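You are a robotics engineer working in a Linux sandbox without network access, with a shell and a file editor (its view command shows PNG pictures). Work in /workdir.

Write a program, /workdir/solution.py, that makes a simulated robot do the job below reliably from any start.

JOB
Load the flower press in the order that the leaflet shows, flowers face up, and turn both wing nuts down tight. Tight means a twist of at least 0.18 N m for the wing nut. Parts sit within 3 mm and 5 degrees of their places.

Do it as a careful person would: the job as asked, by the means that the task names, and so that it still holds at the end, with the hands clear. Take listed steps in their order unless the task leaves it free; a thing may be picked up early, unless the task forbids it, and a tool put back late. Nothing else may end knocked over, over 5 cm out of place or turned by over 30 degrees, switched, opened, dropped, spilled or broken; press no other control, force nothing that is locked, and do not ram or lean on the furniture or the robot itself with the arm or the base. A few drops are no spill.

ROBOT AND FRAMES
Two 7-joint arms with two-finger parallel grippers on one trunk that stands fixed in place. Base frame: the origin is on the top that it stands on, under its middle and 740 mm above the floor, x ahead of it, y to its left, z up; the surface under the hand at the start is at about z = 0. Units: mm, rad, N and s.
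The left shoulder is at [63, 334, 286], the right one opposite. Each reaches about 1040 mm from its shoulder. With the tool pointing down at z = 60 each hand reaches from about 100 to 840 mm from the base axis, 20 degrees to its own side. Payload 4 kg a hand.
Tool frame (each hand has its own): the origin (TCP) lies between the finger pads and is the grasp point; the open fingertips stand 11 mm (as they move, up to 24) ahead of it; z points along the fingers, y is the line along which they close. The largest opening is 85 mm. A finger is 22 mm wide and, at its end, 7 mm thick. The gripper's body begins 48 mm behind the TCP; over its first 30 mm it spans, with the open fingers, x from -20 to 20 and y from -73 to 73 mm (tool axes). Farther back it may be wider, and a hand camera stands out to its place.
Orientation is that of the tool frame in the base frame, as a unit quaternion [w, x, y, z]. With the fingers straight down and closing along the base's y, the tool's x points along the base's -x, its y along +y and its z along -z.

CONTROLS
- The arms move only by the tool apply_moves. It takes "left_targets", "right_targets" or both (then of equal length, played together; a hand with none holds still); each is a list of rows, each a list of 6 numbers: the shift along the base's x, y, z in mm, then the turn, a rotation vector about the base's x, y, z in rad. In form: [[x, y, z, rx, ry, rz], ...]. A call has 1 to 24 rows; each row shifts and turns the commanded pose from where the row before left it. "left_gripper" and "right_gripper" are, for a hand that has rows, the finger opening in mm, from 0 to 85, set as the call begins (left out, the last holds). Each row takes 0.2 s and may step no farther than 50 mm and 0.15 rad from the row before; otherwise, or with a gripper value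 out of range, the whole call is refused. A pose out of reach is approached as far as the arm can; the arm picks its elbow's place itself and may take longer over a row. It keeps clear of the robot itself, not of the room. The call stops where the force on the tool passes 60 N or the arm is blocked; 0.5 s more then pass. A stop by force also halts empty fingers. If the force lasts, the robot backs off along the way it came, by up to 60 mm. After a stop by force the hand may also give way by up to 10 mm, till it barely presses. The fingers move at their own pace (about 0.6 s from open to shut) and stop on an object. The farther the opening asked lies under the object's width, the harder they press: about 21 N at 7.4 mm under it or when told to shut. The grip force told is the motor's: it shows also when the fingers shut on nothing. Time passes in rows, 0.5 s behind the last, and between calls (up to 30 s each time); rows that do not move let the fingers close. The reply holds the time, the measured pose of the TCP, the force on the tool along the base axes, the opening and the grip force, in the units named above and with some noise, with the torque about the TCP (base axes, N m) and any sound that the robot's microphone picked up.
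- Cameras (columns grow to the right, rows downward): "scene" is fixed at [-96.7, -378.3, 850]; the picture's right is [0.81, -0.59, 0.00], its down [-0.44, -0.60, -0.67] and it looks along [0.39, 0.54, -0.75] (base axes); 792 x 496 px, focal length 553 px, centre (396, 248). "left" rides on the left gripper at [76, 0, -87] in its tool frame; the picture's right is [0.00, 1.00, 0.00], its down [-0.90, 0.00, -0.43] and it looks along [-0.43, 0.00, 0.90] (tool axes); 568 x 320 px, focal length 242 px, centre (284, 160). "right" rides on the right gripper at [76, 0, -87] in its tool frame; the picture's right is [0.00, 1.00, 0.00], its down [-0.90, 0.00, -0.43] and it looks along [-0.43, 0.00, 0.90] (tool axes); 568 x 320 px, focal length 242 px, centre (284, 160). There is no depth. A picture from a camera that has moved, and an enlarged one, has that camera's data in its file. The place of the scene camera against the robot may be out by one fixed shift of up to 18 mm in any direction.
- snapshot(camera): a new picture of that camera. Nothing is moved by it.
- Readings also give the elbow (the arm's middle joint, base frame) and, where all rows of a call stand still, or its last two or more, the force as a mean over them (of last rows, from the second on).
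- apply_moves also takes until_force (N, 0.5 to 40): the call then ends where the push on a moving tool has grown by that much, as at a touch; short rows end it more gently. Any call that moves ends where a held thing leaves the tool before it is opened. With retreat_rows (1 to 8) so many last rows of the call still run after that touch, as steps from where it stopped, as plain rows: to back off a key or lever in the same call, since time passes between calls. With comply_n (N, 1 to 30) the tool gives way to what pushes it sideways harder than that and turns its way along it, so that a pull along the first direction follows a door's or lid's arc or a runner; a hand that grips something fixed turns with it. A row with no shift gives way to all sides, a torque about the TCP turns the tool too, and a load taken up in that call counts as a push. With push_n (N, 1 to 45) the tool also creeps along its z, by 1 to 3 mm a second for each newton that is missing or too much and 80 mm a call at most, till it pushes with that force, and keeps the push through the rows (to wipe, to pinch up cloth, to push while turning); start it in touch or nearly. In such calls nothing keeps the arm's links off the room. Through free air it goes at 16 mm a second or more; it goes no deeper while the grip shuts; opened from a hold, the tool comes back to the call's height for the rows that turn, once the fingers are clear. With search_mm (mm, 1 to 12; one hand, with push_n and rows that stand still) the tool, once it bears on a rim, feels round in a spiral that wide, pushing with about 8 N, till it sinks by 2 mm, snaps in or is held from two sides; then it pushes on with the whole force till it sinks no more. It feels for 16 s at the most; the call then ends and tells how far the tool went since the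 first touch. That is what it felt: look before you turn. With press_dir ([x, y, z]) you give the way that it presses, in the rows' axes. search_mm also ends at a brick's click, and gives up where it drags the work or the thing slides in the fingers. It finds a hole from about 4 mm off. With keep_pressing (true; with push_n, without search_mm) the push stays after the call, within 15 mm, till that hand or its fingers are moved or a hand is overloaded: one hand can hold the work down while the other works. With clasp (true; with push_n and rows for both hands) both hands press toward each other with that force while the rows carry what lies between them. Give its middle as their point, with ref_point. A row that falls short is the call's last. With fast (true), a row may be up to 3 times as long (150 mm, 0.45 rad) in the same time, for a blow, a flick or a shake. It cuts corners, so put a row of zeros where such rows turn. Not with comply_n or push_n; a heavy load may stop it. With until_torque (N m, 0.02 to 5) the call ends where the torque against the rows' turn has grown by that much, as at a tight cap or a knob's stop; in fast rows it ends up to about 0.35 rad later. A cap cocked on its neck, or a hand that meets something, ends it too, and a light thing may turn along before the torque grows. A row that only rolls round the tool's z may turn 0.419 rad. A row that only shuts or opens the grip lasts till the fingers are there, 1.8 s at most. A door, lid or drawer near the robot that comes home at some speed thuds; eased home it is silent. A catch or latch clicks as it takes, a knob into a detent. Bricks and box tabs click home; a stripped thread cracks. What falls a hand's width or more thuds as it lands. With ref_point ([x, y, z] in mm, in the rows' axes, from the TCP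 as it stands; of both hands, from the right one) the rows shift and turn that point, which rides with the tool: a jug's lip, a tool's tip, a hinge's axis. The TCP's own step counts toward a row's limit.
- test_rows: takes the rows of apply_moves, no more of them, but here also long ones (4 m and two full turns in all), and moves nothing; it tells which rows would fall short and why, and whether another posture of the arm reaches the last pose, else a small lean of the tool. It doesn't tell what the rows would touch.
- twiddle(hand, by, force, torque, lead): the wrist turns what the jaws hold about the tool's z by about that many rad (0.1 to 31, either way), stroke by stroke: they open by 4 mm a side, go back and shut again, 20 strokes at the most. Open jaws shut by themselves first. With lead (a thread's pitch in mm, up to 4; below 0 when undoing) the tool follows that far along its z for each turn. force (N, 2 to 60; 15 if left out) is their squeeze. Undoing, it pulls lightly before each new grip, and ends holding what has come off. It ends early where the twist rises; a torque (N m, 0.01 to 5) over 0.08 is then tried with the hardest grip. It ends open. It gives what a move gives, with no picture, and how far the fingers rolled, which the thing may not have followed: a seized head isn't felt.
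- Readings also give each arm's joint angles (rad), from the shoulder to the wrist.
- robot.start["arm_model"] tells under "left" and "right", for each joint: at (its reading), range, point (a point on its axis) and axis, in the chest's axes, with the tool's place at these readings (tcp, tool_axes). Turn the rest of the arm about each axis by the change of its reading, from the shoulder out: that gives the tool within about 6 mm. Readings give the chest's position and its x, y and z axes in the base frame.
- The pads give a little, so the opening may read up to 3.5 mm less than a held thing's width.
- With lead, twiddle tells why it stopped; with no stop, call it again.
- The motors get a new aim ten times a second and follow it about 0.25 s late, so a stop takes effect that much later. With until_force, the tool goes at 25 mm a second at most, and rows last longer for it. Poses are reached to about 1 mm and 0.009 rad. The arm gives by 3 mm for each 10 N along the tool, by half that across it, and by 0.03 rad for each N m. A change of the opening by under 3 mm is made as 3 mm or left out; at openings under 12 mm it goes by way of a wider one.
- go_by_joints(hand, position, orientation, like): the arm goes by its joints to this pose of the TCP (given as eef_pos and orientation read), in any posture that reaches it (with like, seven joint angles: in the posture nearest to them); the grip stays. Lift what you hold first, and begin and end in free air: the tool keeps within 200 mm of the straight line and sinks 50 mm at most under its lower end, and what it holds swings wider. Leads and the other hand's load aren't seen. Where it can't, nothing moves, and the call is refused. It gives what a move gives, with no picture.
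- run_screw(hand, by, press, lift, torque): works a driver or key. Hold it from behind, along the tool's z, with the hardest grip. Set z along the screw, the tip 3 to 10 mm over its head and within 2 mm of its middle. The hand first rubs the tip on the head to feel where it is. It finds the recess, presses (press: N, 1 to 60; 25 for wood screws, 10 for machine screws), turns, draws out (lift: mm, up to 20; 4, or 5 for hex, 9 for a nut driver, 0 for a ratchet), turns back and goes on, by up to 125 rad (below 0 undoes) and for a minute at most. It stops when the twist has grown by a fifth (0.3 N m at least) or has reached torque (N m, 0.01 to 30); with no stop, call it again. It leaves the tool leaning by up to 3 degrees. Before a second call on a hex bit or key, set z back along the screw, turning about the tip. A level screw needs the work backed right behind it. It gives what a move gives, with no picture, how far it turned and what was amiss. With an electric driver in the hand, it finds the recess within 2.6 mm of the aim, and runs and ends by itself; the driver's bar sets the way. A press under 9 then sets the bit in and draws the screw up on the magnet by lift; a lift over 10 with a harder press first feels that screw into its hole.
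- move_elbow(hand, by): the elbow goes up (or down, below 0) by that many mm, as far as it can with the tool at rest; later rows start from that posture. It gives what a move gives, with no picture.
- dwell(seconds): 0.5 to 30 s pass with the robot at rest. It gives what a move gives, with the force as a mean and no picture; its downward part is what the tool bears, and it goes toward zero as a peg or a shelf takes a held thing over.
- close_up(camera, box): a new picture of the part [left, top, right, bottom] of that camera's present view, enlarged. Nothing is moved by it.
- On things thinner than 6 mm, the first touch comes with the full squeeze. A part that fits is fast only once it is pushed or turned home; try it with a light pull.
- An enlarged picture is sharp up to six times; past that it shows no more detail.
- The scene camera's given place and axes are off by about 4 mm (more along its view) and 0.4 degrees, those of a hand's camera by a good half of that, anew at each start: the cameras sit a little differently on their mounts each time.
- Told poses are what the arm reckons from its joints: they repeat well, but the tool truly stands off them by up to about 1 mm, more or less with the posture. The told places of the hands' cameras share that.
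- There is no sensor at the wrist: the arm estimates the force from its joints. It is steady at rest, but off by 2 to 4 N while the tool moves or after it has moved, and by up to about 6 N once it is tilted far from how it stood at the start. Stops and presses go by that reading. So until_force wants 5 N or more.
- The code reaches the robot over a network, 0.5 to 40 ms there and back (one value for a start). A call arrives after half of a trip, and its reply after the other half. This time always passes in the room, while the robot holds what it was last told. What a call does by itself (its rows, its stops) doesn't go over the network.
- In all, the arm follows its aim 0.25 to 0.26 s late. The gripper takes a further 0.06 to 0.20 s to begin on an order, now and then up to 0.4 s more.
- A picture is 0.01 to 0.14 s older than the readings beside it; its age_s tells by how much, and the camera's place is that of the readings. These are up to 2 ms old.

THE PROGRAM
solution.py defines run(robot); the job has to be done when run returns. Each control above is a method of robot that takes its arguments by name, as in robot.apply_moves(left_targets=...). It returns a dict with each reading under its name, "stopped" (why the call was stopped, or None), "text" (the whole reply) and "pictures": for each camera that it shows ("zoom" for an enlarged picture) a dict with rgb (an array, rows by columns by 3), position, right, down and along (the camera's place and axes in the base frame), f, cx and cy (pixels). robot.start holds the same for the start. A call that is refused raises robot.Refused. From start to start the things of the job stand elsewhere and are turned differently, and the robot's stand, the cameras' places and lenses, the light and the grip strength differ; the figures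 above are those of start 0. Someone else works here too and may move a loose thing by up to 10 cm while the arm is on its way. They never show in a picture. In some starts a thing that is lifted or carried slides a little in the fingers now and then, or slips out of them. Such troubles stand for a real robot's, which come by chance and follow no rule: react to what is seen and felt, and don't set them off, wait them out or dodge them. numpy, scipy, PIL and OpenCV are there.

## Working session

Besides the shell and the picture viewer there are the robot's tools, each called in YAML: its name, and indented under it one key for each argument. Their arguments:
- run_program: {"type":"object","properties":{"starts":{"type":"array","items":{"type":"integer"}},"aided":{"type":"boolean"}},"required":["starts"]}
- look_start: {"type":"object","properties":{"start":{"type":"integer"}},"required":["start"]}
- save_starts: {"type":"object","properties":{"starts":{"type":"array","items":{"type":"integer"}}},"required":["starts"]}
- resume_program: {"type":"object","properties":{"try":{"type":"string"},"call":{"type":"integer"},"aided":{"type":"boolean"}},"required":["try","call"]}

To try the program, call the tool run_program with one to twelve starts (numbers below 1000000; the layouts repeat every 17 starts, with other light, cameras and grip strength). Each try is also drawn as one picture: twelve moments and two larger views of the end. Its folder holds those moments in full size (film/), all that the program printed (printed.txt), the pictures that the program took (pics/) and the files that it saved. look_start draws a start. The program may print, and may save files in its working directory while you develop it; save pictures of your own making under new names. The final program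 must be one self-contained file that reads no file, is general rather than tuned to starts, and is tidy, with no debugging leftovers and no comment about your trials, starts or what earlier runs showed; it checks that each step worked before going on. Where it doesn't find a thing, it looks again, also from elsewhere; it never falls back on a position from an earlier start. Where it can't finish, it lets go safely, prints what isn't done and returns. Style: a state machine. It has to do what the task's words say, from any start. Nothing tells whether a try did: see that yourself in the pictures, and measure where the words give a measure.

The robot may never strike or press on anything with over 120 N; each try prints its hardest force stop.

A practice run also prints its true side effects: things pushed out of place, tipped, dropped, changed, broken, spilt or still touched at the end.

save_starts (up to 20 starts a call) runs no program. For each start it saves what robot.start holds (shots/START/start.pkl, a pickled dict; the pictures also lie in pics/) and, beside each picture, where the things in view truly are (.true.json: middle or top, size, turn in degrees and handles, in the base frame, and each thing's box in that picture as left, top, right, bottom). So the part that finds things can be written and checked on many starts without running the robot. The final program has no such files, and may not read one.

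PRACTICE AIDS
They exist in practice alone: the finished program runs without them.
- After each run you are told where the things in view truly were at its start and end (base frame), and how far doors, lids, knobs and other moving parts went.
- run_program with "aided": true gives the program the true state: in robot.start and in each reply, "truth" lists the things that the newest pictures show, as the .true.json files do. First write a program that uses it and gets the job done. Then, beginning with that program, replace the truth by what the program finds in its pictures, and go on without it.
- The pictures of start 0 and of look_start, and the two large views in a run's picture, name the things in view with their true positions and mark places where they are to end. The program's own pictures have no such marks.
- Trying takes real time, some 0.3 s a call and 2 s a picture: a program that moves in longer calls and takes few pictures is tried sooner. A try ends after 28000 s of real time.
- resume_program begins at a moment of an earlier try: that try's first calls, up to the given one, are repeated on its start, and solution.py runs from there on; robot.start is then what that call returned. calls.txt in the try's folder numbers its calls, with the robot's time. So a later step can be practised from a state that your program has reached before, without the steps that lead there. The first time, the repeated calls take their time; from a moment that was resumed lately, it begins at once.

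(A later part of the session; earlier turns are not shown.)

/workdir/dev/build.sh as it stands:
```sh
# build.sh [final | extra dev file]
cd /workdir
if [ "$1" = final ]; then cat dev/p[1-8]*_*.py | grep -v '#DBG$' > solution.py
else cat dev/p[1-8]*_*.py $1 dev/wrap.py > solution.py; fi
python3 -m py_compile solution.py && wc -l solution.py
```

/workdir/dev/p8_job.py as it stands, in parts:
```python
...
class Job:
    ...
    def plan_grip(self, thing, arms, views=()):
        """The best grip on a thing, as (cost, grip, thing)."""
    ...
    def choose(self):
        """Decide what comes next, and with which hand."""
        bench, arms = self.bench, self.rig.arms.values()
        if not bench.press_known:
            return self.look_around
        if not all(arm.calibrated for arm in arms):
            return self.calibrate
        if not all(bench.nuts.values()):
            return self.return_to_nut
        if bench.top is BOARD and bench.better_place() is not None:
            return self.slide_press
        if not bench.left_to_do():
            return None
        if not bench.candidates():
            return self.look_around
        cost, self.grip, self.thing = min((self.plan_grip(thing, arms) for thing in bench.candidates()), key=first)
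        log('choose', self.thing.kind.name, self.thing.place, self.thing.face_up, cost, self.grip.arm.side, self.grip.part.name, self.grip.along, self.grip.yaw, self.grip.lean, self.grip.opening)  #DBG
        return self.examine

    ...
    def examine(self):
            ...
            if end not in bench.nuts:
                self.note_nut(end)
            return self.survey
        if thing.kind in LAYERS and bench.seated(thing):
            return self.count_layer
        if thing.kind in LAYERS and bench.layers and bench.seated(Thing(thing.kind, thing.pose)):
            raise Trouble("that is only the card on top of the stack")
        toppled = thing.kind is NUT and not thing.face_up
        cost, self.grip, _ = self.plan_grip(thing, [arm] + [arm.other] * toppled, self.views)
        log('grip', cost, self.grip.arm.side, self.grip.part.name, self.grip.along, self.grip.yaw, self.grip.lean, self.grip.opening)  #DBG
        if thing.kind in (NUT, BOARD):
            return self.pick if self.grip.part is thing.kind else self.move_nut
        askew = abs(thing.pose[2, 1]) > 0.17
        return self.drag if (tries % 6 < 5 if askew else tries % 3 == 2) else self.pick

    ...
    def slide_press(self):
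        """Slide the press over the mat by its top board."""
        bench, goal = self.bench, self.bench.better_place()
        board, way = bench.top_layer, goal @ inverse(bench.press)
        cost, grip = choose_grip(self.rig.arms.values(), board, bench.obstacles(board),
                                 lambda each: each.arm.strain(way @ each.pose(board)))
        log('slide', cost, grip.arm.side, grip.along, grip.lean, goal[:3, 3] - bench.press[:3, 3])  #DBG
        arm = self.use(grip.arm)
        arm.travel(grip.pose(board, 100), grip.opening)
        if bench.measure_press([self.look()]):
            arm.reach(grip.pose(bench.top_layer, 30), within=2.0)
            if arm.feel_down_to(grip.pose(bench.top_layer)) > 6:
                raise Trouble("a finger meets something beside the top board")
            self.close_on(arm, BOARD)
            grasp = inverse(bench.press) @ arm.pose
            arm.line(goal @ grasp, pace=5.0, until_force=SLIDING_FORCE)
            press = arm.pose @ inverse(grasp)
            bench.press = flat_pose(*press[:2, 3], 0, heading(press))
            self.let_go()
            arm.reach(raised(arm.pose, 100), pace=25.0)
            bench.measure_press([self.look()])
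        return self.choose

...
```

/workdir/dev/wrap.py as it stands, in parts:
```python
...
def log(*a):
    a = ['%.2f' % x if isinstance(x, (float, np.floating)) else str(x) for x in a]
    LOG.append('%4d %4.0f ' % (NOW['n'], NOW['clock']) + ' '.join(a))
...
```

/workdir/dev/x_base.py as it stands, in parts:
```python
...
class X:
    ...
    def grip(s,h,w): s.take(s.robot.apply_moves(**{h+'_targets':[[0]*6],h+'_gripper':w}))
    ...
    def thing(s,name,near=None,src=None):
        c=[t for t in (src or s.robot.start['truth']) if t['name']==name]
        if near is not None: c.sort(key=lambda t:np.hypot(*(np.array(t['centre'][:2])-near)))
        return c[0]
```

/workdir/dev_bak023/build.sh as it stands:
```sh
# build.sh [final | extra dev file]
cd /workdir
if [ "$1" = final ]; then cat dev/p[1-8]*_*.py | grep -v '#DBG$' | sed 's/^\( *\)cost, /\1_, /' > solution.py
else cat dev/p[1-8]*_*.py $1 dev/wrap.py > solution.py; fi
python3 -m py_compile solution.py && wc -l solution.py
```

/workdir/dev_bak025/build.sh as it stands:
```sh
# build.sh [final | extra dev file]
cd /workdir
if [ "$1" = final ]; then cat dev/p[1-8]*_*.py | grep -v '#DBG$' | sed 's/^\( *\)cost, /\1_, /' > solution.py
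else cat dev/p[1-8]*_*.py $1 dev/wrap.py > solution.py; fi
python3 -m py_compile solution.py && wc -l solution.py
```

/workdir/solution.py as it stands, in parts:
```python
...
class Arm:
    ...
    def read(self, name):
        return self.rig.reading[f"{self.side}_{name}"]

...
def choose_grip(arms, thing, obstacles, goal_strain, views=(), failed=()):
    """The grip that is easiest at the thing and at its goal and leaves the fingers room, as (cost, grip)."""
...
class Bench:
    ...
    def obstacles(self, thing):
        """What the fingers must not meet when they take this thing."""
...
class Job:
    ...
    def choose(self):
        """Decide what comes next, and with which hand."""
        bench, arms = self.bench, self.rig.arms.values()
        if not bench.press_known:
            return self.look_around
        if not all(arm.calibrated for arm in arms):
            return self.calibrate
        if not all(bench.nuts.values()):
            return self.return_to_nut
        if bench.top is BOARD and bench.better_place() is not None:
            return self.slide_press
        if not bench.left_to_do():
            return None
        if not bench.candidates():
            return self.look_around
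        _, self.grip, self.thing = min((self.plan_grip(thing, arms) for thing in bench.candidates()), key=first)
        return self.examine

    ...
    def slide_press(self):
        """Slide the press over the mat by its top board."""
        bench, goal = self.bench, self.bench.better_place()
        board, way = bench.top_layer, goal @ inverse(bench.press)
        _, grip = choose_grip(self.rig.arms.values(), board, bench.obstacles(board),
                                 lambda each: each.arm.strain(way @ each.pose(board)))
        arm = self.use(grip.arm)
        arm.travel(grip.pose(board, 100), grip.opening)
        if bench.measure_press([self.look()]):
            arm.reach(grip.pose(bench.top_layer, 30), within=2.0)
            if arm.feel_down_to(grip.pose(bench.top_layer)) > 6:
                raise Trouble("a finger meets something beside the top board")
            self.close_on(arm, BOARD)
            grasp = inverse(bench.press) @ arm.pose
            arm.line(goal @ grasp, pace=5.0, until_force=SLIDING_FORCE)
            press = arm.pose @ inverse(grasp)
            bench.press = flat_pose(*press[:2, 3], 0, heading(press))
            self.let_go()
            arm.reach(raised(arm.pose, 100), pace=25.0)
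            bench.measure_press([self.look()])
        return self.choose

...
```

```bash
cd /workdir && python3 - <<'E'
import re
p='dev/p8_job.py'
s=open(p).read()
s=s.replace("        cost, self.grip, self.thing = min(","        _, self.grip, self.thing = min(")
s=s.replace("self.thing.face_up, cost, self.grip.arm.side","self.thing.face_up, _, self.grip.arm.side")
s=s.replace("        cost, self.grip, _ = self.plan_grip(thing, [arm] + [arm.other] * toppled, self.views)\n        log('grip', cost, ","        self.grip = self.plan_grip(thing, [arm] + [arm.other] * toppled, self.views)[1]\n        log('grip', ")
s=s.replace("        cost, grip = choose_grip(self.rig.arms.values(), board, bench.obstacles(board),\n                                 lambda","        _, grip = choose_grip(self.rig.arms.values(), board, bench.obstacles(board),\n                              lambda")
s=s.replace("log('slide', cost,","log('slide', _,")
open(p,'w').write(s)
E
grep -n "cost" dev/p8_job.py; sed -n 300,348p dev/p8_job.py; sh dev/build.sh final; python3 w/unused.py; python3 -m pyflakes solution.py 2>&1 | head
```

```text
93:        """The best grip on a thing, as (cost, grip, thing)."""
102:        cost, grip = choose_grip(arms, thing, bench.obstacles(thing), goal_strain, views, failed)
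103:        return cost + 3 * (1 - thing.likeness) + 0.4 * len(failed), grip, thing
        self.measure(self.views + [self.look(thing)])
        if arm.error(grip.pose(thing, 42)) > 25:
            raise Trouble(f"the {thing.kind.name} lies otherwise than it seemed")
        self.take()
        self.check_hold(self.look(self.carried()))
        self.failed.pop()
        if thing.kind is NUT:
            return self.bring_nut
        return self.bring_layer if thing.face_up else self.turn_over

    # States: putting right what has slipped or fallen

    def recover(self):
        """After a setback, empty the hand gently and take a new look at everything."""
        arm = self.arm
        if self.hold is not None and arm.set_fingers(0) > 2:
            return self.put_back
        self.set_hold(None)
        if arm.read("grip_force") > 5:
            arm.ease_off()
            self.let_go()
        return self.survey

    def put_back(self):
        """Lay the held thing on the rest that it came from, or else on a free part of the table."""
        arm = self.use(self.arm)
        arm.rise_to(CARRY_HEIGHT + 25)
        self.failed.append((self.thing.place, self.grip))
        strain, place = easiest(arm, either_way(self.thing.pose), self.hold, self.thing.kind)
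        at_home = self.thing.on_rest and strain < 1.5
        pose = place @ self.hold if at_home else self.bench.free_spot(arm, self.resting_hold())
        log('spot', pose[:3, 3], heading(pose), arm.strain(pose))  #DBG
        arm.travel(raised(pose, CARRY_HEIGHT))
        arm.feel_down_to(raised(pose, -1))
        self.let_go()
        return self.survey

    def drag(self):
        """Slide a card that leans on something, or is hemmed in, with the fingertips on its face."""
        thing = self.thing
        self.failed.append((thing.place, self.grip))
        middle = apply(thing.pose, (0, np.clip(40 * thing.pose[2, 1], -8, 8), thing.kind.height))
        poses = either_way(tool_pose(*middle + (0, 0, fingertip(DRAG_OPENING)), heading(thing.pose)))
        arm, pose = min(itertools.product(self.rig.arms.values(), poses),
                        key=lambda plan: plan[0].strain(plan[1], DRAG_OPENING) + plan[0].error(plan[1]) / 1000)
        self.use(arm).travel(raised(pose, 100), DRAG_OPENING)
        arm.reach(raised(pose, 20))
        arm.feel_down_to(raised(pose, -4))
        way = way_out(thing, self.bench.obstacles(thing))
2135 solution.py
once ['_ground']
undefined {'refusal', 'trouble'}
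python3.13: No module named pyflakes
```

```bash
cd /workdir && cat w/unused.py; cat dev/fake.py; cat dev/wrap.py; grep -n "log(" solution.py
```

```text
import ast,re,collections
src=open('/workdir/solution.py').read(); T=ast.parse(src)
words=collections.Counter(re.findall(r'[A-Za-z_]\w*',src))
names=set()
for n in ast.walk(T):
    if isinstance(n,(ast.FunctionDef,ast.ClassDef)): names.add(n.name)
    if isinstance(n,ast.Name) and isinstance(n.ctx,ast.Store): names.add(n.id)
    if isinstance(n,ast.Attribute) and isinstance(n.ctx,ast.Store): names.add(n.attr)
    if isinstance(n,ast.arg): names.add(n.arg)
    if isinstance(n,ast.alias): names.add(n.asname or n.name)
print('once',[n for n in names if words[n]<2])
for f in ast.walk(T):
    if isinstance(f,ast.FunctionDef):
        st={n.id for n in ast.walk(f) if isinstance(n,ast.Name) and isinstance(n.ctx,ast.Store)}|{a.arg for a in f.args.args}
        ld={n.id for n in ast.walk(f) if isinstance(n,ast.Name) and isinstance(n.ctx,ast.Load)}
        u=[x for x in st-ld if x not in('self',) and not x.startswith('_')]
        if u: print(f.name,u)
import builtins
glob={n.id for s in T.body for n in ast.walk(s) if isinstance(n,ast.Name) and isinstance(n.ctx,ast.Store)}|names|set(dir(builtins))
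print('undefined',{n.id for n in ast.walk(T) if isinstance(n,ast.Name) and isinstance(n.ctx,ast.Load)}-glob)
# smoke test: replays a recording (dev/fake.py RUN) as far as the calls agree
import sys,pickle,cv2,numpy as np,types
src=open('/workdir/solution.py').read(); G={}; exec(compile(src,'/workdir/solution.py','exec'),G)
st=pickle.load(open('/workdir/shots/11/start.pkl','rb')); st.pop('truth',None)
class R:
    class Refused(Exception): pass
    start=st
    def __init__(s): s.n=0
    def __getattr__(s,name):
        def f(**k):
            s.n+=1
            if s.n>60: raise KeyError('enough')
            return dict(st,stopped=None)
        return f
J=G['Job'](R()); G['Arm'].travel=lambda *a,**k:None; G['Arm'].reach=lambda *a,**k:None
J.begin(); J.survey()
for a in J.rig.arms.values(): a.calibrated=True
print(J.choose()); print(J.examine()); J.bench.layers=6; print(J.choose()); print('\n'.join(G['LOG']))


import builtins, pickle, time, traceback
np.set_printoptions(precision=2, suppress=True, linewidth=250)
LOG = []; REC = []; NOW = {'clock': 0, 'n': 0, 't0': time.time()}
def log(*a):
    a = ['%.2f' % x if isinstance(x, (float, np.floating)) else str(x) for x in a]
    LOG.append('%4d %4.0f ' % (NOW['n'], NOW['clock']) + ' '.join(a))
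def print(*a):
    log('PRINT', *a)
    if not str(a[0]).startswith(('The ', 'A wing')) or 'loaded' in a[0]:
        NOW['p'] = NOW.get('p', 0) + 1
        if NOW['p'] < 5 or not a[0].startswith('Setback'): builtins.print('%.0f' % NOW['clock'], str(a[0])[:90])
def slim(r):
    r = dict(r); r['pictures'] = {k: dict(p, rgb=cv2.imencode('.png', np.asarray(p['rgb']))[1]) for k, p in r.get('pictures', {}).items()}
    return r
class Spy:
    def __init__(s, robot): s.robot = robot; s.start = robot.start; s.Refused = robot.Refused; REC.append(('start', {}, slim(robot.start)))
    def __getattr__(s, name):
        def call(**k):
            NOW['n'] += 1
            try: r = getattr(s.robot, name)(**k)
            except s.Refused as e: REC.append((name, k, str(e))); log('REFUSED', name, e); raise
            REC.append((name, k, slim(r))); NOW['clock'] = r.get('clock', NOW['clock'])
            if r.get('stopped'): log('STOP', name, r['stopped'][:150])
            for l in r['text'].split('\n'):
                if 'sound' in l or 'microphone' in l or 'heard' in l: log('SOUND', l[:150])
            return r
        return call
_run = run
def run(robot):
    try: _run(Spy(robot))
    except Exception: t = traceback.format_exc(); log(t); builtins.print(t[-700:])
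    log('wall %.0f' % (time.time() - NOW['t0']))
    open('log.txt', 'w').write('\n'.join(LOG) + '\n'); pickle.dump(REC, open('rec.pkl', 'wb'))
652:        logs = np.log(cv2.GaussianBlur(self.rgb, (0, 0), 0.6) + 8)
```

```bash
cd /workdir && grep -n "_ground" solution.py; sh dev/build.sh && python3 dev/fake.py | tail -8; rm -rf dev_bak026; cp -r dev dev_bak026; df -h /workdir | tail -1
```

```text
1047:def warm(view, _ground):
2200 solution.py
   0    0 leaflet 0.84 [526.67  40.33]
   0    0 leaflet 0.84 [526.67  40.33]
   0    0 sight press False [301.11 -20.16   0.  ]
   0    0 survey [301.11 -20.16   0.  ] ('felt', [375.0, 295.0], 1.0, True) ('top ', [495.0, -245.0], 1.0, True) ('vent', [409.0, -274.0], 1.0, True) ('dais', [324.0, -295.0], 1.0, True) ('vent', [290.0, 258.0], 0.85, True) ('viol', [209.0, 219.0], 0.85, True) ('wing', [168.0, 122.0], 0.85, True) ('wing', [149.0, -73.0], 0.85, True)
   0    0 choose vent card [ 408.6  -274.27   10.  ] True 0.51 right vent card 0 0 0 68
   0    0 measure vent card 0.99 0.41 [ 407.25 -274.11   15.72] [103.56   0.28] True
   0    0 grip right vent card 0 0 0 68
   0    0 choose wing nut [167.69 121.83   0.  ] True 0.85 right wing nut 0 2.75 0 40
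/dev/vda        252G   11G   71G  14% /
```

run_program:
  starts: [139,140,141,142,143,144,145,146,147,148,149,150]

```text
start 139: the program ran to its end; ended at 1094 s after 1037 calls; force stops 0; side effects: none; picture: runs/027_start139/film.png
truly, at the start (base frame, mm): press base middle [328.0, 64.0, 30.0], turned -85.0 degrees; vent card middle [445.0, -205.0, 14.0], turned -93.0 degrees; violet blotter middle [220.0, 375.0, 14.0], turned -85.0 degrees; felt pad middle [396.0, 390.0, 14.0], turned -85.0 degrees; daisy blotter middle [357.0, -199.0, 14.0], turned -93.0 degrees; vent card middle [308.0, 382.0, 14.0], turned -85.0 degrees; top board middle [536.0, -300.0, 26.0], turned 58.0 degrees; wing nut middle [143.0, 146.0, 11.0], turned 176.0 degrees; wing nut middle [125.0, -65.0, 11.0], turned -105.0 degrees; flower press leaflet middle [615.0, 129.0, 133.0], turned -79.0 degrees; slatted rest middle [445.0, -205.0, 6.0], turned -93.0 degrees; slatted rest middle [308.0, 382.0, 6.0], turned -85.0 degrees
truly, at the end (base frame, mm): press base middle [324.0, 60.0, 30.0], turned -85.0 degrees; vent card middle [324.0, 59.0, 18.0], turned 95.0 degrees; violet blotter middle [323.0, 60.0, 22.0], turned -85.0 degrees; felt pad middle [324.0, 60.0, 26.0], turned 95.0 degrees; daisy blotter middle [324.0, 59.0, 30.0], turned 95.0 degrees; top board middle [324.0, 61.0, 53.0], turned 95.0 degrees; wing nut middle [331.0, -20.0, 58.0], turned 98.0 degrees; wing nut middle [317.0, 140.0, 58.0], turned -158.0 degrees; teal letter middle [136.0, 657.0, 42.0], turned -83.0 degrees; wooden bird middle [295.0, 729.0, 22.0], turned -67.0 degrees
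1094 The press is loaded and both wing nuts are tight.

start 140: the program ran to its end; ended at 1274 s after 1217 calls; force stops 0; side effects: none; picture: runs/027_start140/film.png
truly, at the start (base frame, mm): press base middle [377.0, -31.0, 30.0], turned -79.0 degrees; vent card middle [423.0, -334.0, 14.0], turned -60.0 degrees; violet blotter middle [178.0, 197.0, 14.0], turned -60.0 degrees; felt pad middle [331.0, 284.0, 14.0], turned -60.0 degrees; daisy blotter middle [347.0, -378.0, 14.0], turned -60.0 degrees; vent card middle [254.0, 240.0, 14.0], turned -60.0 degrees; top board middle [475.0, -272.0, 29.0], turned 134.0 degrees; wing nut middle [230.0, -144.0, 11.0], turned 113.0 degrees; wing nut middle [295.0, -221.0, 11.0], turned 47.0 degrees; slatted rest middle [423.0, -334.0, 6.0], turned -60.0 degrees; flower press leaflet middle [650.0, 23.0, 133.0], turned -79.0 degrees; slatted rest middle [254.0, 240.0, 6.0], turned -60.0 degrees
truly, at the end (base frame, mm): press base middle [381.0, -32.0, 30.0], turned -88.0 degrees; vent card middle [382.0, -32.0, 18.0], turned -88.0 degrees; violet blotter middle [382.0, -32.0, 22.0], turned -88.0 degrees; felt pad middle [382.0, -32.0, 26.0], turned 92.0 degrees; daisy blotter middle [382.0, -31.0, 30.0], turned -88.0 degrees; top board middle [381.0, -31.0, 53.0], turned 92.0 degrees; wing nut middle [383.0, -112.0, 58.0], turned 172.0 degrees; wing nut middle [379.0, 48.0, 58.0], turned 108.0 degrees; pink letter middle [235.0, 645.0, 42.0], turned -73.0 degrees; teal letter middle [172.0, 551.0, 42.0], turned -83.0 degrees; wooden bird middle [331.0, 623.0, 22.0], turned -67.0 degrees; purple letter middle [145.0, 638.0, 42.0], turned -76.0 degrees
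164 Setback: the right hand stopped in row 7 (right hand): the held thing left the tool
309 Setback: the right hand stopped in row 7 (right hand): the held thing left the tool
1274 The press is loaded and both wing nuts are tight.

start 141: the program ran to its end; ended at 1239 s after 1168 calls; force stops 0; side effects: none; picture: runs/027_start141/film.png
truly, at the start (base frame, mm): press base middle [323.0, 128.0, 30.0], turned -81.0 degrees; vent card middle [401.0, -136.0, 14.0], turned -84.0 degrees; violet blotter middle [198.0, 458.0, 14.0], turned -91.0 degrees; felt pad middle [374.0, 453.0, 14.0], turned -91.0 degrees; daisy blotter middle [313.0, -145.0, 14.0], turned -84.0 degrees; vent card middle [286.0, 455.0, 14.0], turned -91.0 degrees; top board middle [541.0, -203.0, 27.0], turned 110.0 degrees; wing nut middle [184.0, 194.0, 11.0], turned -169.0 degrees; wing nut middle [172.0, 102.0, 11.0], turned 116.0 degrees; slatted rest middle [401.0, -136.0, 6.0], turned -84.0 degrees; flower press leaflet middle [615.0, 200.0, 133.0], turned -79.0 degrees; slatted rest middle [286.0, 455.0, 6.0], turned -91.0 degrees
truly, at the end (base frame, mm): press base middle [312.0, 127.0, 30.0], turned -88.0 degrees; vent card middle [311.0, 127.0, 18.0], turned 91.0 degrees; violet blotter middle [311.0, 126.0, 22.0], turned -88.0 degrees; felt pad middle [311.0, 127.0, 26.0], turned -88.0 degrees; daisy blotter middle [312.0, 127.0, 30.0], turned 92.0 degrees; top board middle [312.0, 128.0, 53.0], turned 92.0 degrees; wing nut middle [310.0, 207.0, 58.0], turned -61.0 degrees; wing nut middle [314.0, 47.0, 58.0], turned 105.0 degrees; slatted rest middle [286.0, 456.0, 6.0], turned -91.0 degrees
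161 Setback: the right hand falls short by 12 mm
265 Setback: the left hand has no way there: it found no way there; nothing moved
1239 The press is loaded and both wing nuts are tight.

start 142: the program ran to its end; ended at 1079 s after 1032 calls; force stops 0; side effects: none; picture: runs/027_start142/film.png
truly, at the start (base frame, mm): press base middle [341.0, 76.0, 30.0], turned -79.0 degrees; vent card middle [255.0, -182.0, 14.0], turned -79.0 degrees; violet blotter middle [247.0, 374.0, 14.0], turned -80.0 degrees; felt pad middle [421.0, 404.0, 14.0], turned -80.0 degrees; daisy blotter middle [168.0, -199.0, 14.0], turned -79.0 degrees; vent card middle [334.0, 389.0, 14.0], turned -80.0 degrees; top board middle [350.0, -239.0, 27.0], turned 99.0 degrees; wing nut middle [177.0, 121.0, 11.0], turned -67.0 degrees; wing nut middle [202.0, -9.0, 11.0], turned 82.0 degrees; flower press leaflet middle [615.0, 129.0, 133.0], turned -79.0 degrees; slatted rest middle [334.0, 389.0, 6.0], turned -80.0 degrees; slatted rest middle [255.0, -182.0, 6.0], turned -79.0 degrees
truly, at the end (base frame, mm): press base middle [333.0, 77.0, 30.0], turned -84.0 degrees; vent card middle [334.0, 77.0, 34.0], turned -84.0 degrees; violet blotter middle [333.0, 76.0, 22.0], turned -84.0 degrees; felt pad middle [333.0, 76.0, 26.0], turned 96.0 degrees; daisy blotter middle [333.0, 76.0, 30.0], turned -84.0 degrees; top board middle [333.0, 78.0, 53.0], turned 96.0 degrees; wing nut middle [325.0, 156.0, 58.0], turned -89.0 degrees; wing nut middle [342.0, -3.0, 58.0], turned 95.0 degrees; teal letter middle [137.0, 657.0, 42.0], turned -83.0 degrees; wooden bird middle [296.0, 729.0, 22.0], turned -67.0 degrees
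1079 The press is loaded and both wing nuts are tight.

start 143: the program ran to its end; ended at 1186 s after 1080 calls; force stops 0; side effects: none; picture: runs/027_start143/film.png
truly, at the start (base frame, mm): press base middle [341.0, 76.0, 30.0], turned -79.0 degrees; vent card middle [355.0, -239.0, 14.0], turned -76.0 degrees; violet blotter middle [259.0, 350.0, 14.0], turned -66.0 degrees; felt pad middle [420.0, 422.0, 14.0], turned -66.0 degrees; daisy blotter middle [269.0, -260.0, 14.0], turned -76.0 degrees; vent card middle [339.0, 386.0, 14.0], turned -66.0 degrees; top board middle [479.0, -209.0, 29.0], turned -33.0 degrees; wing nut middle [182.0, 152.0, 11.0], turned 27.0 degrees; wing nut middle [211.0, -46.0, 11.0], turned 123.0 degrees; slatted rest middle [355.0, -239.0, 6.0], turned -76.0 degrees; flower press leaflet middle [615.0, 129.0, 133.0], turned -79.0 degrees; slatted rest middle [339.0, 386.0, 6.0], turned -66.0 degrees
truly, at the end (base frame, mm): press base middle [333.0, 84.0, 30.0], turned -84.0 degrees; vent card middle [333.0, 83.0, 18.0], turned 96.0 degrees; violet blotter middle [334.0, 83.0, 22.0], turned -84.0 degrees; felt pad middle [333.0, 85.0, 26.0], turned 96.0 degrees; daisy blotter middle [332.0, 84.0, 30.0], turned -84.0 degrees; vent card middle [332.0, 84.0, 34.0], turned -84.0 degrees; top board middle [334.0, 83.0, 53.0], turned -84.0 degrees; wing nut middle [341.0, 4.0, 58.0], turned 108.0 degrees; wing nut middle [326.0, 163.0, 58.0], turned -171.0 degrees; slatted rest middle [355.0, -239.0, 6.0], turned -76.0 degrees
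1186 The press is loaded and both wing nuts are tight.

start 144: the program ran to its end; ended at 689 s after 557 calls; force stops 0; side effects: none; picture: runs/027_start144/film.png
truly, at the start (base frame, mm): press base middle [377.0, -30.0, 30.0], turned -79.0 degrees; vent card middle [415.0, -331.0, 14.0], turned -69.0 degrees; violet blotter middle [183.0, 211.0, 14.0], turned -58.0 degrees; felt pad middle [331.0, 305.0, 14.0], turned -58.0 degrees; daisy blotter middle [333.0, -363.0, 14.0], turned -69.0 degrees; vent card middle [257.0, 258.0, 14.0], turned -58.0 degrees; top board middle [521.0, -323.0, 29.0], turned 105.0 degrees; wing nut middle [266.0, -133.0, 11.0], turned 12.0 degrees; wing nut middle [202.0, 38.0, 11.0], turned 134.0 degrees; slatted rest middle [415.0, -331.0, 6.0], turned -69.0 degrees; flower press leaflet middle [650.0, 23.0, 133.0], turned -79.0 degrees; slatted rest middle [257.0, 258.0, 6.0], turned -58.0 degrees
truly, at the end (base frame, mm): press base middle [440.0, 112.0, 30.0], turned -62.0 degrees; vent card middle [338.0, -55.0, 2.0], turned 90.0 degrees; violet blotter middle [440.0, 112.0, 43.0], turned -62.0 degrees; felt pad middle [440.0, 113.0, 47.0], turned 118.0 degrees; daisy blotter middle [443.0, 115.0, 50.0], turned -59.0 degrees; vent card middle [440.0, 112.0, 39.0], turned -62.0 degrees; top board middle [521.0, -324.0, 29.0], turned 114.0 degrees; wing nut middle [266.0, -133.0, 11.0], turned 12.0 degrees; wing nut middle [202.0, 38.0, 11.0], turned 134.0 degrees
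112 Setback: the right hand stopped in row 7 (right hand): the held thing left the tool
311 Setback: the right hand falls short by 3 mm
355 Setback: the right hand falls short by 6 mm
456 Setback: the vent card does not lie well in the fingers
684 Giving up: 'choose' keeps failing.
689 Not done: the vent card is not in the press; the top board is not in the press; a wing nut

start 145: the program ran to its end; ended at 1139 s after 1072 calls; force stops 0; side effects: none; picture: runs/027_start145/film.png
truly, at the start (base frame, mm): press base middle [341.0, 76.0, 30.0], turned -79.0 degrees; vent card middle [405.0, -208.0, 14.0], turned -74.0 degrees; violet blotter middle [240.0, 350.0, 14.0], turned -67.0 degrees; felt pad middle [402.0, 418.0, 14.0], turned -67.0 degrees; daisy blotter middle [321.0, -231.0, 14.0], turned -74.0 degrees; vent card middle [321.0, 384.0, 14.0], turned -67.0 degrees; top board middle [492.0, -260.0, 27.0], turned -82.0 degrees; wing nut middle [216.0, -63.0, 11.0], turned -88.0 degrees; wing nut middle [161.0, -36.0, 11.0], turned 153.0 degrees; flower press leaflet middle [615.0, 129.0, 133.0], turned -79.0 degrees; slatted rest middle [405.0, -208.0, 6.0], turned -74.0 degrees; slatted rest middle [321.0, 384.0, 6.0], turned -67.0 degrees
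truly, at the end (base frame, mm): press base middle [339.0, 74.0, 30.0], turned -83.0 degrees; vent card middle [339.0, 73.0, 18.0], turned -82.0 degrees; violet blotter middle [339.0, 73.0, 22.0], turned -83.0 degrees; felt pad middle [339.0, 74.0, 26.0], turned 97.0 degrees; daisy blotter middle [340.0, 73.0, 30.0], turned 97.0 degrees; top board middle [339.0, 73.0, 53.0], turned -83.0 degrees; wing nut middle [329.0, 153.0, 58.0], turned 21.0 degrees; wing nut middle [349.0, -6.0, 58.0], turned 180.0 degrees; teal letter middle [136.0, 657.0, 42.0], turned -83.0 degrees
1138 The press is loaded and both wing nuts are tight.

start 146: the program ran to its end; ended at 1190 s after 1081 calls; force stops 0; side effects: none; picture: runs/027_start146/film.png
truly, at the start (base frame, mm): press base middle [341.0, 146.0, 30.0], turned -79.0 degrees; vent card middle [358.0, -161.0, 14.0], turned -79.0 degrees; violet blotter middle [195.0, 419.0, 14.0], turned -69.0 degrees; felt pad middle [359.0, 482.0, 14.0], turned -69.0 degrees; daisy blotter middle [272.0, -177.0, 14.0], turned -79.0 degrees; vent card middle [277.0, 450.0, 14.0], turned -69.0 degrees; top board middle [432.0, -149.0, 29.0], turned -84.0 degrees; wing nut middle [146.0, -15.0, 11.0], turned 17.0 degrees; wing nut middle [127.0, 187.0, 11.0], turned 49.0 degrees; slatted rest middle [358.0, -161.0, 6.0], turned -79.0 degrees; flower press leaflet middle [615.0, 200.0, 133.0], turned -79.0 degrees; slatted rest middle [277.0, 450.0, 6.0], turned -69.0 degrees
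truly, at the end (base frame, mm): press base middle [334.0, 147.0, 30.0], turned -86.0 degrees; violet blotter middle [333.0, 147.0, 22.0], turned -86.0 degrees; felt pad middle [333.0, 147.0, 26.0], turned -86.0 degrees; daisy blotter middle [334.0, 146.0, 30.0], turned 94.0 degrees; vent card middle [333.0, 146.0, 18.0], turned -86.0 degrees; top board middle [335.0, 146.0, 53.0], turned -86.0 degrees; wing nut middle [339.0, 67.0, 58.0], turned 13.0 degrees; wing nut middle [329.0, 226.0, 58.0], turned 105.0 degrees; slatted rest middle [277.0, 450.0, 6.0], turned -69.0 degrees
1190 The press is loaded and both wing nuts are tight.

start 147: the program ran to its end; ended at 1109 s after 1057 calls; force stops 0; side effects: none; picture: runs/027_start147/film.png
truly, at the start (base frame, mm): press base middle [299.0, -19.0, 30.0], turned -65.0 degrees; vent card middle [406.0, -274.0, 14.0], turned -76.0 degrees; violet blotter middle [215.0, 222.0, 14.0], turned -63.0 degrees; felt pad middle [373.0, 301.0, 14.0], turned -63.0 degrees; daisy blotter middle [320.0, -296.0, 14.0], turned -76.0 degrees; vent card middle [294.0, 261.0, 14.0], turned -63.0 degrees; top board middle [491.0, -253.0, 29.0], turned -76.0 degrees; wing nut middle [174.0, 127.0, 11.0], turned 102.0 degrees; wing nut middle [156.0, -65.0, 11.0], turned -50.0 degrees; flower press leaflet middle [615.0, 58.0, 133.0], turned -79.0 degrees; slatted rest middle [406.0, -274.0, 6.0], turned -76.0 degrees; slatted rest middle [294.0, 261.0, 6.0], turned -63.0 degrees
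truly, at the end (base frame, mm): press base middle [296.0, -16.0, 30.0], turned -69.0 degrees; vent card middle [295.0, -17.0, 18.0], turned -70.0 degrees; violet blotter middle [295.0, -15.0, 22.0], turned -69.0 degrees; felt pad middle [296.0, -15.0, 26.0], turned 111.0 degrees; daisy blotter middle [296.0, -15.0, 30.0], turned -70.0 degrees; top board middle [297.0, -17.0, 53.0], turned -69.0 degrees; wing nut middle [324.0, -91.0, 58.0], turned 90.0 degrees; wing nut middle [268.0, 58.0, 58.0], turned -1.0 degrees
1109 The press is loaded and both wing nuts are tight.

start 148: the program ran to its end; ended at 1150 s after 1093 calls; force stops 0; side effects: none; picture: runs/027_start148/film.png
truly, at the start (base frame, mm): press base middle [341.0, 146.0, 30.0], turned -79.0 degrees; vent card middle [448.0, -144.0, 14.0], turned -89.0 degrees; violet blotter middle [188.0, 386.0, 14.0], turned -72.0 degrees; felt pad middle [356.0, 441.0, 14.0], turned -72.0 degrees; daisy blotter middle [361.0, -148.0, 14.0], turned -87.0 degrees; vent card middle [272.0, 414.0, 14.0], turned -72.0 degrees; top board middle [585.0, -224.0, 25.0], turned -17.0 degrees; wing nut middle [182.0, 66.0, 11.0], turned -28.0 degrees; wing nut middle [121.0, 46.0, 11.0], turned 155.0 degrees; wooden bird middle [296.0, 800.0, 22.0], turned -67.0 degrees; slatted rest middle [449.0, -144.0, 6.0], turned -87.0 degrees; pink letter middle [200.0, 822.0, 42.0], turned -73.0 degrees; slatted rest middle [272.0, 414.0, 6.0], turned -72.0 degrees; flower press leaflet middle [615.0, 199.0, 133.0], turned -79.0 degrees
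truly, at the end (base frame, mm): press base middle [340.0, 151.0, 30.0], turned -77.0 degrees; vent card middle [339.0, 151.0, 18.0], turned 103.0 degrees; violet blotter middle [339.0, 152.0, 22.0], turned -77.0 degrees; felt pad middle [339.0, 152.0, 26.0], turned 103.0 degrees; daisy blotter middle [339.0, 152.0, 30.0], turned 103.0 degrees; vent card middle [340.0, 152.0, 34.0], turned -77.0 degrees; top board middle [340.0, 151.0, 53.0], turned 103.0 degrees; wing nut middle [358.0, 73.0, 58.0], turned -65.0 degrees; wing nut middle [321.0, 229.0, 58.0], turned 127.0 degrees
1150 The press is loaded and both wing nuts are tight.

start 149: the program ran to its end; ended at 1147 s after 1069 calls; force stops 0; side effects: none; picture: runs/027_start149/film.png
truly, at the start (base frame, mm): press base middle [341.0, 76.0, 30.0], turned -79.0 degrees; vent card middle [252.0, -214.0, 14.0], turned -85.0 degrees; violet blotter middle [229.0, 381.0, 14.0], turned -90.0 degrees; felt pad middle [405.0, 382.0, 14.0], turned -90.0 degrees; daisy blotter middle [165.0, -221.0, 14.0], turned -85.0 degrees; vent card middle [317.0, 382.0, 14.0], turned -90.0 degrees; top board middle [350.0, -303.0, 26.0], turned -78.0 degrees; wing nut middle [185.0, 222.0, 11.0], turned -6.0 degrees; wing nut middle [125.0, 79.0, 11.0], turned 40.0 degrees; flower press leaflet middle [615.0, 129.0, 133.0], turned -79.0 degrees; slatted rest middle [317.0, 382.0, 6.0], turned -90.0 degrees; slatted rest middle [252.0, -214.0, 6.0], turned -85.0 degrees
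truly, at the end (base frame, mm): press base middle [336.0, 73.0, 30.0], turned -82.0 degrees; violet blotter middle [336.0, 72.0, 22.0], turned -83.0 degrees; felt pad middle [336.0, 74.0, 26.0], turned 97.0 degrees; vent card middle [336.0, 72.0, 18.0], turned -83.0 degrees; top board middle [336.0, 73.0, 53.0], turned -83.0 degrees; wing nut middle [347.0, -7.0, 58.0], turned 95.0 degrees; wing nut middle [325.0, 152.0, 58.0], turned 72.0 degrees; teal letter middle [136.0, 657.0, 42.0], turned -83.0 degrees; wooden bird middle [295.0, 729.0, 22.0], turned -67.0 degrees
724 Setback: the fingers did not close on the wing nut as they should
1147 The press is loaded and both wing nuts are tight.

start 150: the program ran to its end; ended at 1188 s after 1099 calls; force stops 0; side effects: none; picture: runs/027_start150/film.png
truly, at the start (base frame, mm): press base middle [341.0, 146.0, 30.0], turned -79.0 degrees; vent card middle [308.0, -157.0, 14.0], turned -72.0 degrees; violet blotter middle [195.0, 423.0, 14.0], turned -72.0 degrees; felt pad middle [362.0, 478.0, 14.0], turned -72.0 degrees; daisy blotter middle [224.0, -184.0, 14.0], turned -72.0 degrees; vent card middle [278.0, 450.0, 14.0], turned -72.0 degrees; top board middle [379.0, -154.0, 29.0], turned 107.0 degrees; wing nut middle [173.0, 74.0, 11.0], turned 40.0 degrees; wing nut middle [238.0, 32.0, 11.0], turned -95.0 degrees; slatted rest middle [308.0, -157.0, 6.0], turned -72.0 degrees; flower press leaflet middle [615.0, 200.0, 133.0], turned -79.0 degrees; slatted rest middle [278.0, 450.0, 6.0], turned -72.0 degrees
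truly, at the end (base frame, mm): press base middle [337.0, 146.0, 30.0], turned -82.0 degrees; vent card middle [336.0, 147.0, 34.0], turned 98.0 degrees; violet blotter middle [336.0, 147.0, 22.0], turned -82.0 degrees; felt pad middle [337.0, 147.0, 26.0], turned 98.0 degrees; vent card middle [336.0, 146.0, 18.0], turned -82.0 degrees; top board middle [337.0, 146.0, 53.0], turned 98.0 degrees; wing nut middle [347.0, 67.0, 58.0], turned 101.0 degrees; wing nut middle [326.0, 226.0, 58.0], turned -64.0 degrees
778 Setback: the wing nut is not where it seemed to be
1188 The press is loaded and both wing nuts are tight.
```

```bash
cd /workdir; cut -c1-230 runs/027_start144/log.txt | head -230
```

```text
   0    0 STATE begin
   0    0 leaflet 0.88 [566.3    4.74]
   2    4 STATE survey
  14   22 leaflet 0.82 [561.4  -0.8]
  14   22 sight press False [376.39 -35.23   0.  ]
  14   22 survey [376.39 -35.23   0.  ] ('vent', [256.0, 256.0], 1.0, True) ('felt', [331.0, 303.0], 1.0, True) ('wing', [203.0, 35.0], 1.0, True) ('wing', [267.0, -137.0], 1.0, True) ('vent', [415.0, -333.0], 1.0, True) ('dais', 
  14   22 STATE choose
  14   22 STATE calibrate
  33   50 calibrate left 4 0.95 0.08 [376.5  -30.5    0.01] [-0.39  0.44  1.07 -2.67  0.93 -0.47]
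  33   50 STATE choose
  33   50 STATE calibrate
  58   84 calibrate right 4 0.96 0.06 [376.6  -30.14  -0.01] [ 0.49 -2.39 -1.01 -1.93 -1.24  0.45]
  58   84 STATE choose
  58   84 choose vent card [ 414.55 -333.07   10.  ] True 0.51 right vent card 0 0 0 68
  58   84 STATE examine
  73  100 measure vent card 0.93 0.08 [ 414.95 -331.02   12.  ] [111.54   0.  ] True
  73  100 grip right vent card 0 0 0 68
  73  100 STATE pick
  76  102 measure vent card 0.93 0.07 [ 414.92 -331.06   12.  ] [111.47   0.  ] True
  78  104 down -0.03 0.44
  79  106 closed 54.00
  81  107 hold 1.00 0.19 0.81 [-0.01 -0.01  0.59  0.    0.    0.  ]
  81  107 STATE bring_layer
  84  112 STOP apply_moves stopped in row 7 (right hand): the held thing left the tool; the commanded pose is now the measured one
  84  112 PRINT Setback: the right hand stopped in row 7 (right hand): the held thing left the tool
  84  112 STATE recover
  87  115 STATE survey
  98  127 leaflet 0.82 [566.     0.17]
  98  127 survey [376.6  -30.14  -0.01] ('vent', [258.0, 257.0], 1.0, True) ('viol', [185.0, 209.0], 1.0, True) ('felt', [334.0, 304.0], 1.0, True) ('wing', [204.0, 39.0], 1.0, True) ('wing', [270.0, -132.0], 1.0, True) ('vent', [
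  98  127 STATE choose
  98  127 choose vent card [258.39 257.37  10.  ] True 0.49 right vent card 0 3.14 0 68
  98  127 STATE examine
 112  149 measure vent card 0.93 0.08 [257.13 258.07  12.  ] [122.21   0.  ] True
 112  149 grip right vent card 0 3.14 0 68
 112  149 STATE pick
 116  152 measure vent card 0.92 0.07 [257.25 258.15  12.  ] [122.29   0.  ] True
 118  155 down 0.27 0.83
 119  157 closed 54.00
 121  158 hold 0.98 0.21 1.07 [-0.24  0.42 -0.79 -0.   -0.    0.  ]
 121  158 STATE bring_layer
 126  165 hold 0.89 0.21 0.97 [ 0.09  0.19 -0.57 -0.    0.    0.  ]
 129  169 hold 0.96 0.18 0.45 [-0.03  0.   -0.06 -0.   -0.   -0.  ]
 129  169 press 0.64 0.11 [376.86 -30.85  -0.15] 101.08 False False
 129  169 STATE thread_layer
 134  174 hold 0.90 0.16 0.66 [-0.49 -0.08  0.22 -0.    0.    0.  ]
 136  176 in (0, 0) -0.55 [ 0.29 -0.2  48.44  0.29 -0.25  0.04] [0.5, 1.1, 2.8]
 137  176 hold 0.83 0.15 0.99 [-0.99  0.03 -0.15 -0.   -0.   -0.  ]
 137  176 STATE lower_layer
 138  178 seat 1.17 -2.98 [0.6, -0.5, 3.8]
 139  179 STATE inspect_layer
 141  181 press 0.77 0.15 [377.04 -30.68  -0.11] 101.12 False False
 141  181 inspect 0.96 True [-0.07  0.18  4.37  0.    0.    0.  ]
 141  181 STATE count_layer
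 141  181 PRINT The vent card is in the press.
 141  181 STATE choose
 141  181 choose violet blotter [180.16 210.15  10.  ] True 0.45 right violet blotter 0 3.14 0 68
 141  181 STATE examine
 156  196 measure violet blotter 0.92 0.07 [182.93 211.02  12.  ] [122.16   0.  ] True
 156  196 grip right violet blotter 0 3.14 0 68
 156  196 STATE pick
 160  200 measure violet blotter 0.92 0.07 [183.06 211.11  12.  ] [122.31   0.  ] True
 162  202 down -0.13 0.57
 163  204 closed 54.00
 165  205 hold 0.94 0.19 0.72 [ 0.1  -0.4   0.19 -0.    0.01  0.  ]
 165  205 STATE bring_layer
 172  213 hold 0.98 0.19 0.39 [-0.05  0.06 -0.05 -0.   -0.   -0.  ]
 176  217 hold 0.92 0.20 2.45 [ 0.02 -0.02 -2.41 -0.    0.    0.  ]
 176  217 press 0.64 0.12 [376.87 -30.73  -0.06] 101.14 2.37 False
 176  217 STATE thread_layer
 181  222 hold 0.91 0.32 0.39 [ 0.35 -0.06  0.01  0.    0.    0.  ]
 186  226 in (0, 0) -0.40 [-0.05  0.83 48.6  -0.49 -0.32  0.06] [0.7, 0.5, 3.0]
 187  226 hold 0.98 0.17 0.19 [ 0.04  0.04  0.02  0.   -0.    0.  ]
 187  226 STATE lower_layer
 188  228 seat 1.77 -2.50 [-0.4, -0.8, 7.2]
 189  229 STATE inspect_layer
 191  231 press 0.76 0.18 [376.57 -30.96   0.11] 101.31 False False
 191  231 inspect 0.93 True [-0.39 -0.72  4.46 -0.    0.   -0.  ]
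 191  231 STATE count_layer
 191  231 PRINT The violet blotter is in the press.
 191  231 STATE choose
 191  231 choose felt pad [332.5  304.96  10.  ] True 0.87 left felt pad 0 0 0.20 68
 191  231 STATE examine
 202  242 measure felt pad 0.97 0.14 [331.65 304.24  12.  ] [122.18   0.  ] True
 202  242 grip left felt pad 0 0 0.20 68
 202  242 STATE pick
 205  244 measure felt pad 0.98 0.11 [331.23 304.5   12.  ] [122.23   0.  ] True
 207  247 down 0.20 0.97
 208  248 closed 54.00
 210  250 hold 0.96 0.17 1.30 [ 0.16  0.09  0.66 -0.   -0.01  0.  ]
 210  250 STATE bring_layer
 217  260 hold 0.94 0.17 1.69 [ 0.51  0.1   0.85 -0.    0.01 -0.  ]
 219  261 hold 0.95 0.18 2.83 [ 0.55  0.29 -1.95 -0.    0.01 -0.  ]
 219  261 press 0.46 0.26 [376.18 -31.03   0.12] 101.28 False False
 219  261 STATE thread_layer
 222  264 hold 0.96 0.18 1.41 [-0.43 -0.14  0.32  0.   -0.01 -0.  ]
 227  268 in (0, 0) -0.22 [-0.7   0.59 48.78 -0.23 -0.11  0.22] [0.6, -0.8, 1.5]
 228  268 hold 0.95 0.22 2.20 [ 2.08 -0.02 -0.04 -0.    0.02  0.  ]
 228  268 STATE lower_layer
 229  269 seat 1.15 -5.01 [1.3, -0.4, 1.7]
 230  270 STATE inspect_layer
 232  272 press 0.80 0.35 [376.79 -30.54   0.23] 101.31 False False
 232  272 inspect 0.87 True [-0.39 -0.46  3.32  0.01  0.    0.01]
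 232  272 STATE count_layer
 232  272 PRINT The felt pad is in the press.
 232  272 STATE choose
 232  272 choose daisy blotter [ 333.22 -363.79   10.  ] True 0.99 right daisy blotter 0 0 0.20 68
 232  272 STATE examine
 256  302 measure daisy blotter 0.93 0.12 [ 333.35 -363.46   12.  ] [111.51   0.  ] True
 256  302 grip right daisy blotter 0 0 0.20 68
 256  302 STATE pick
 263  308 measure daisy blotter 0.94 0.10 [ 333.41 -363.68   12.  ] [111.5   0. ] True
 267  311 PRINT Setback: the right hand falls short by 3 mm
 267  311 STATE recover
 267  311 STATE survey
 278  323 leaflet 0.82 [566.39   1.78]
 278  323 survey [376.79 -30.54   0.23] ('dais', [334.0, -363.0], 1.0, True) ('top ', [522.0, -325.0], 1.0, True) ('wing', [207.0, 39.0], 0.97, True) ('wing', [270.0, -132.0], 0.94, True) ('vent', [368.0, -147.0], 0.87, True) ('ve
 278  323 STATE choose
 278  323 choose daisy blotter [ 334.33 -363.05   10.  ] True 2.49 right daisy blotter 12 0 0.20 68
 278  323 STATE examine
 298  346 measure daisy blotter 0.93 0.11 [ 333.3  -363.39   12.  ] [111.48   0.  ] True
 298  346 grip right daisy blotter -12 0 0.20 63
 298  346 STATE pick
 305  352 measure daisy blotter 0.92 0.10 [ 333.24 -363.43   12.  ] [111.47   0.  ] True
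 309  355 PRINT Setback: the right hand falls short by 6 mm
 309  355 STATE recover
 309  355 STATE survey
 324  372 leaflet 0.84 [561.67   0.07]
 324  372 survey [376.79 -30.54   0.23] ('top ', [521.0, -326.0], 1.0, True) ('dais', [333.0, -364.0], 0.98, True) ('wing', [205.0, 40.0], 0.97, True) ('wing', [267.0, -130.0], 0.94, True) ('vent', [367.0, -148.0], 0.87, True) ('v
 324  372 STATE choose
 324  372 choose daisy blotter [ 332.7  -364.12   10.  ] True 3.57 right daisy blotter 12 0 0.20 68
 324  372 STATE examine
 335  388 measure daisy blotter 0.96 0.10 [ 333.33 -363.44   12.  ] [111.39   0.  ] True
 335  388 grip right daisy blotter 12 0 0.20 68
 335  388 STATE drag
 338  392 STOP apply_moves stopped in row 5 (right hand): the force on the tool changed by as much as was asked; the commanded pose now lies on the row's line, as far along as t
 339  397 drag [37.24 14.59 -0.  ] [35.57 13.54 -0.82] [-6.1, -2.9, 13.2]
 340  399 STATE examine
 346  405 measure daisy blotter 0.96 0.10 [ 366.53 -350.3    12.  ] [111.31   0.  ] True
 346  405 grip right daisy blotter 0 0 0.20 68
 346  405 STATE pick
 349  408 measure daisy blotter 0.94 0.09 [ 366.51 -350.45   12.  ] [111.31   0.  ] True
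 351  410 down 0.20 1.22
 352  412 closed 54.00
 354  414 hold 1.00 0.17 0.65 [ 0.49  0.21  0.48  0.   -0.   -0.  ]
 354  414 STATE bring_layer
 357  417 hold 0.96 0.16 0.91 [0.08 0.04 0.15 0.   0.01 0.  ]
 359  419 hold 0.99 0.17 1.34 [-0.03  0.11 -0.47  0.   -0.01 -0.  ]
 359  419 press 1.00 0.43 [377.02 -30.49   0.28] 101.38 False False
 359  419 STATE thread_layer
 362  421 hold 0.87 0.16 0.59 [ 0.05 -0.24 -0.1   0.   -0.01  0.  ]
 367  426 in (0, 0) 0.24 [ 0.26 -0.43 49.25  0.35 -0.14 -0.52] [-0.4, 0.1, 1.8]
 368  426 hold 1.00 0.15 0.81 [-0.22  0.15  0.43 -0.    0.   -0.  ]
 368  426 STATE lower_layer
 369  427 seat 0.11 -5.15 [0.0, -0.8, 3.3]
 370  428 STATE inspect_layer
 372  429 press 0.79 0.33 [377.05 -30.26   0.43] 101.12 False False
 372  429 inspect 0.94 True [ 0.29 -0.36  3.63 -0.    0.   -0.  ]
 372  429 STATE count_layer
 372  429 PRINT The daisy blotter is in the press.
 372  429 STATE choose
 372  429 choose vent card [ 366.57 -147.67   10.  ] True 1.25 right vent card -12 0 0.35 68
 372  429 STATE examine
 378  435 measure vent card 0.79 0.28 [ 368.21 -146.86   16.7 ] [105.34   0.35] True
 378  435 grip right vent card -12 3.14 0 68
 378  435 STATE pick
 385  446 measure vent card 0.68 0.08 [ 368.18 -146.29   17.49] [105.29   0.64] True
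 387  448 down 0.42 1.12
 388  450 closed 54.00
 390  451 hold 0.73 0.15 39.19 [-2.36  1.2  -7.9   0.    0.33  0.02]
 390  451 STATE bring_layer
 394  454 hold 0.71 0.18 15.74 [ 0.12 -1.74 -0.35  0.01  0.16 -0.03]
 396  456 hold 0.46 0.98 25.16 [17.69  5.08 -0.86  0.    0.26 -0.05]
 396  456 PRINT Setback: the vent card does not lie well in the fingers
 396  456 STATE recover
 397  457 STATE put_back
 397  457 spot [ 692.24 -385.83   20.76] 2.10 0.12
 402  474 STOP apply_moves stopped in row 18 (right hand): the force on the tool changed by as much as was asked; the commanded pose now lies on the row's line, as far along as 
 403  475 STATE survey
 411  485 leaflet 0.79 [564.28  -2.49]
 411  485 sight press True False
 411  485 survey [377.05 -30.26   0.43] ('wing', [207.0, 38.0], 1.0, True) ('top ', [526.0, -324.0], 1.0, True) ('wing', [271.0, -132.0], 0.97, True) ('vent', [699.0, -401.0], 0.93, True) ('vent', [443.0, 140.0], 0.68, True) ('ven
 411  485 STATE choose
 411  485 choose vent card [ 699.18 -401.45   10.  ] True 0.70 right vent card 0 3.14 0 68
 411  485 STATE examine
 418  496 measure vent card 0.94 0.37 [ 701.19 -403.07    0.  ] [120.43   0.  ] True
 418  496 grip right vent card 0 3.14 0 68
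 418  496 STATE pick
 421  498 measure vent card 0.89 0.17 [ 701.2  -402.97    0.  ] [120.41   0.  ] True
 423  500 down -0.13 0.87
 424  502 closed 54.00
 426  504 hold 0.93 0.27 1.09 [ 0.14 -0.62  0.98 -0.   -0.   -0.  ]
 426  504 STATE bring_layer
 430  509 hold 0.93 0.20 0.42 [-0.41  0.07 -0.1  -0.   -0.   -0.  ]
 432  511 hold 0.92 0.23 0.32 [ 0.22  0.1  -0.13 -0.   -0.    0.  ]
 432  511 press 0.00 1.00 [377.05 -30.26   0.43] 101.12 False True
 432  511 PRINT Setback: the press is not where it was
 432  511 STATE recover
 433  512 STATE put_back
 433  512 spot [337.48 -54.77  20.06] -1.57 0.01
 435  520 STOP apply_moves stopped in row 18 (right hand): the force on the tool changed by as much as was asked; the commanded pose now lies on the row's line, as far along as 
 436  521 STATE survey
 442  527 leaflet 0.79 [552.5   1. ]
 442  527 sight press False False
 442  527 survey [377.05 -30.26   0.43] ('vent', [337.0, -40.0], 1.0, True) ('top ', [523.0, -324.0], 1.0, True) ('wing', [205.0, 38.0], 0.97, True) ('wing', [268.0, -132.0], 0.94, True) ('vent', [442.0, 140.0], 0.68, True) ('top 
 442  527 STATE choose
 442  527 STATE look_around
 445  531 sight press False False
 445  531 STATE choose
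 445  531 STATE look_around
 448  534 sight press False False
 448  534 STATE choose
 448  534 STATE look_around
 455  544 sight press False False
 455  544 STATE choose
 455  544 STATE look_around
 458  548 sight press False False
 458  548 STATE choose
 458  548 STATE look_around
 467  562 sight press False False
 467  562 STATE choose
 467  562 STATE look_around
 474  572 sight press False False
 474  572 STATE choose
 474  572 STATE look_around
 478  578 sight press False False
 478  578 STATE choose
 478  578 STATE look_around
 481  580 sight press False False
 481  580 STATE choose
 481  580 STATE look_around
```

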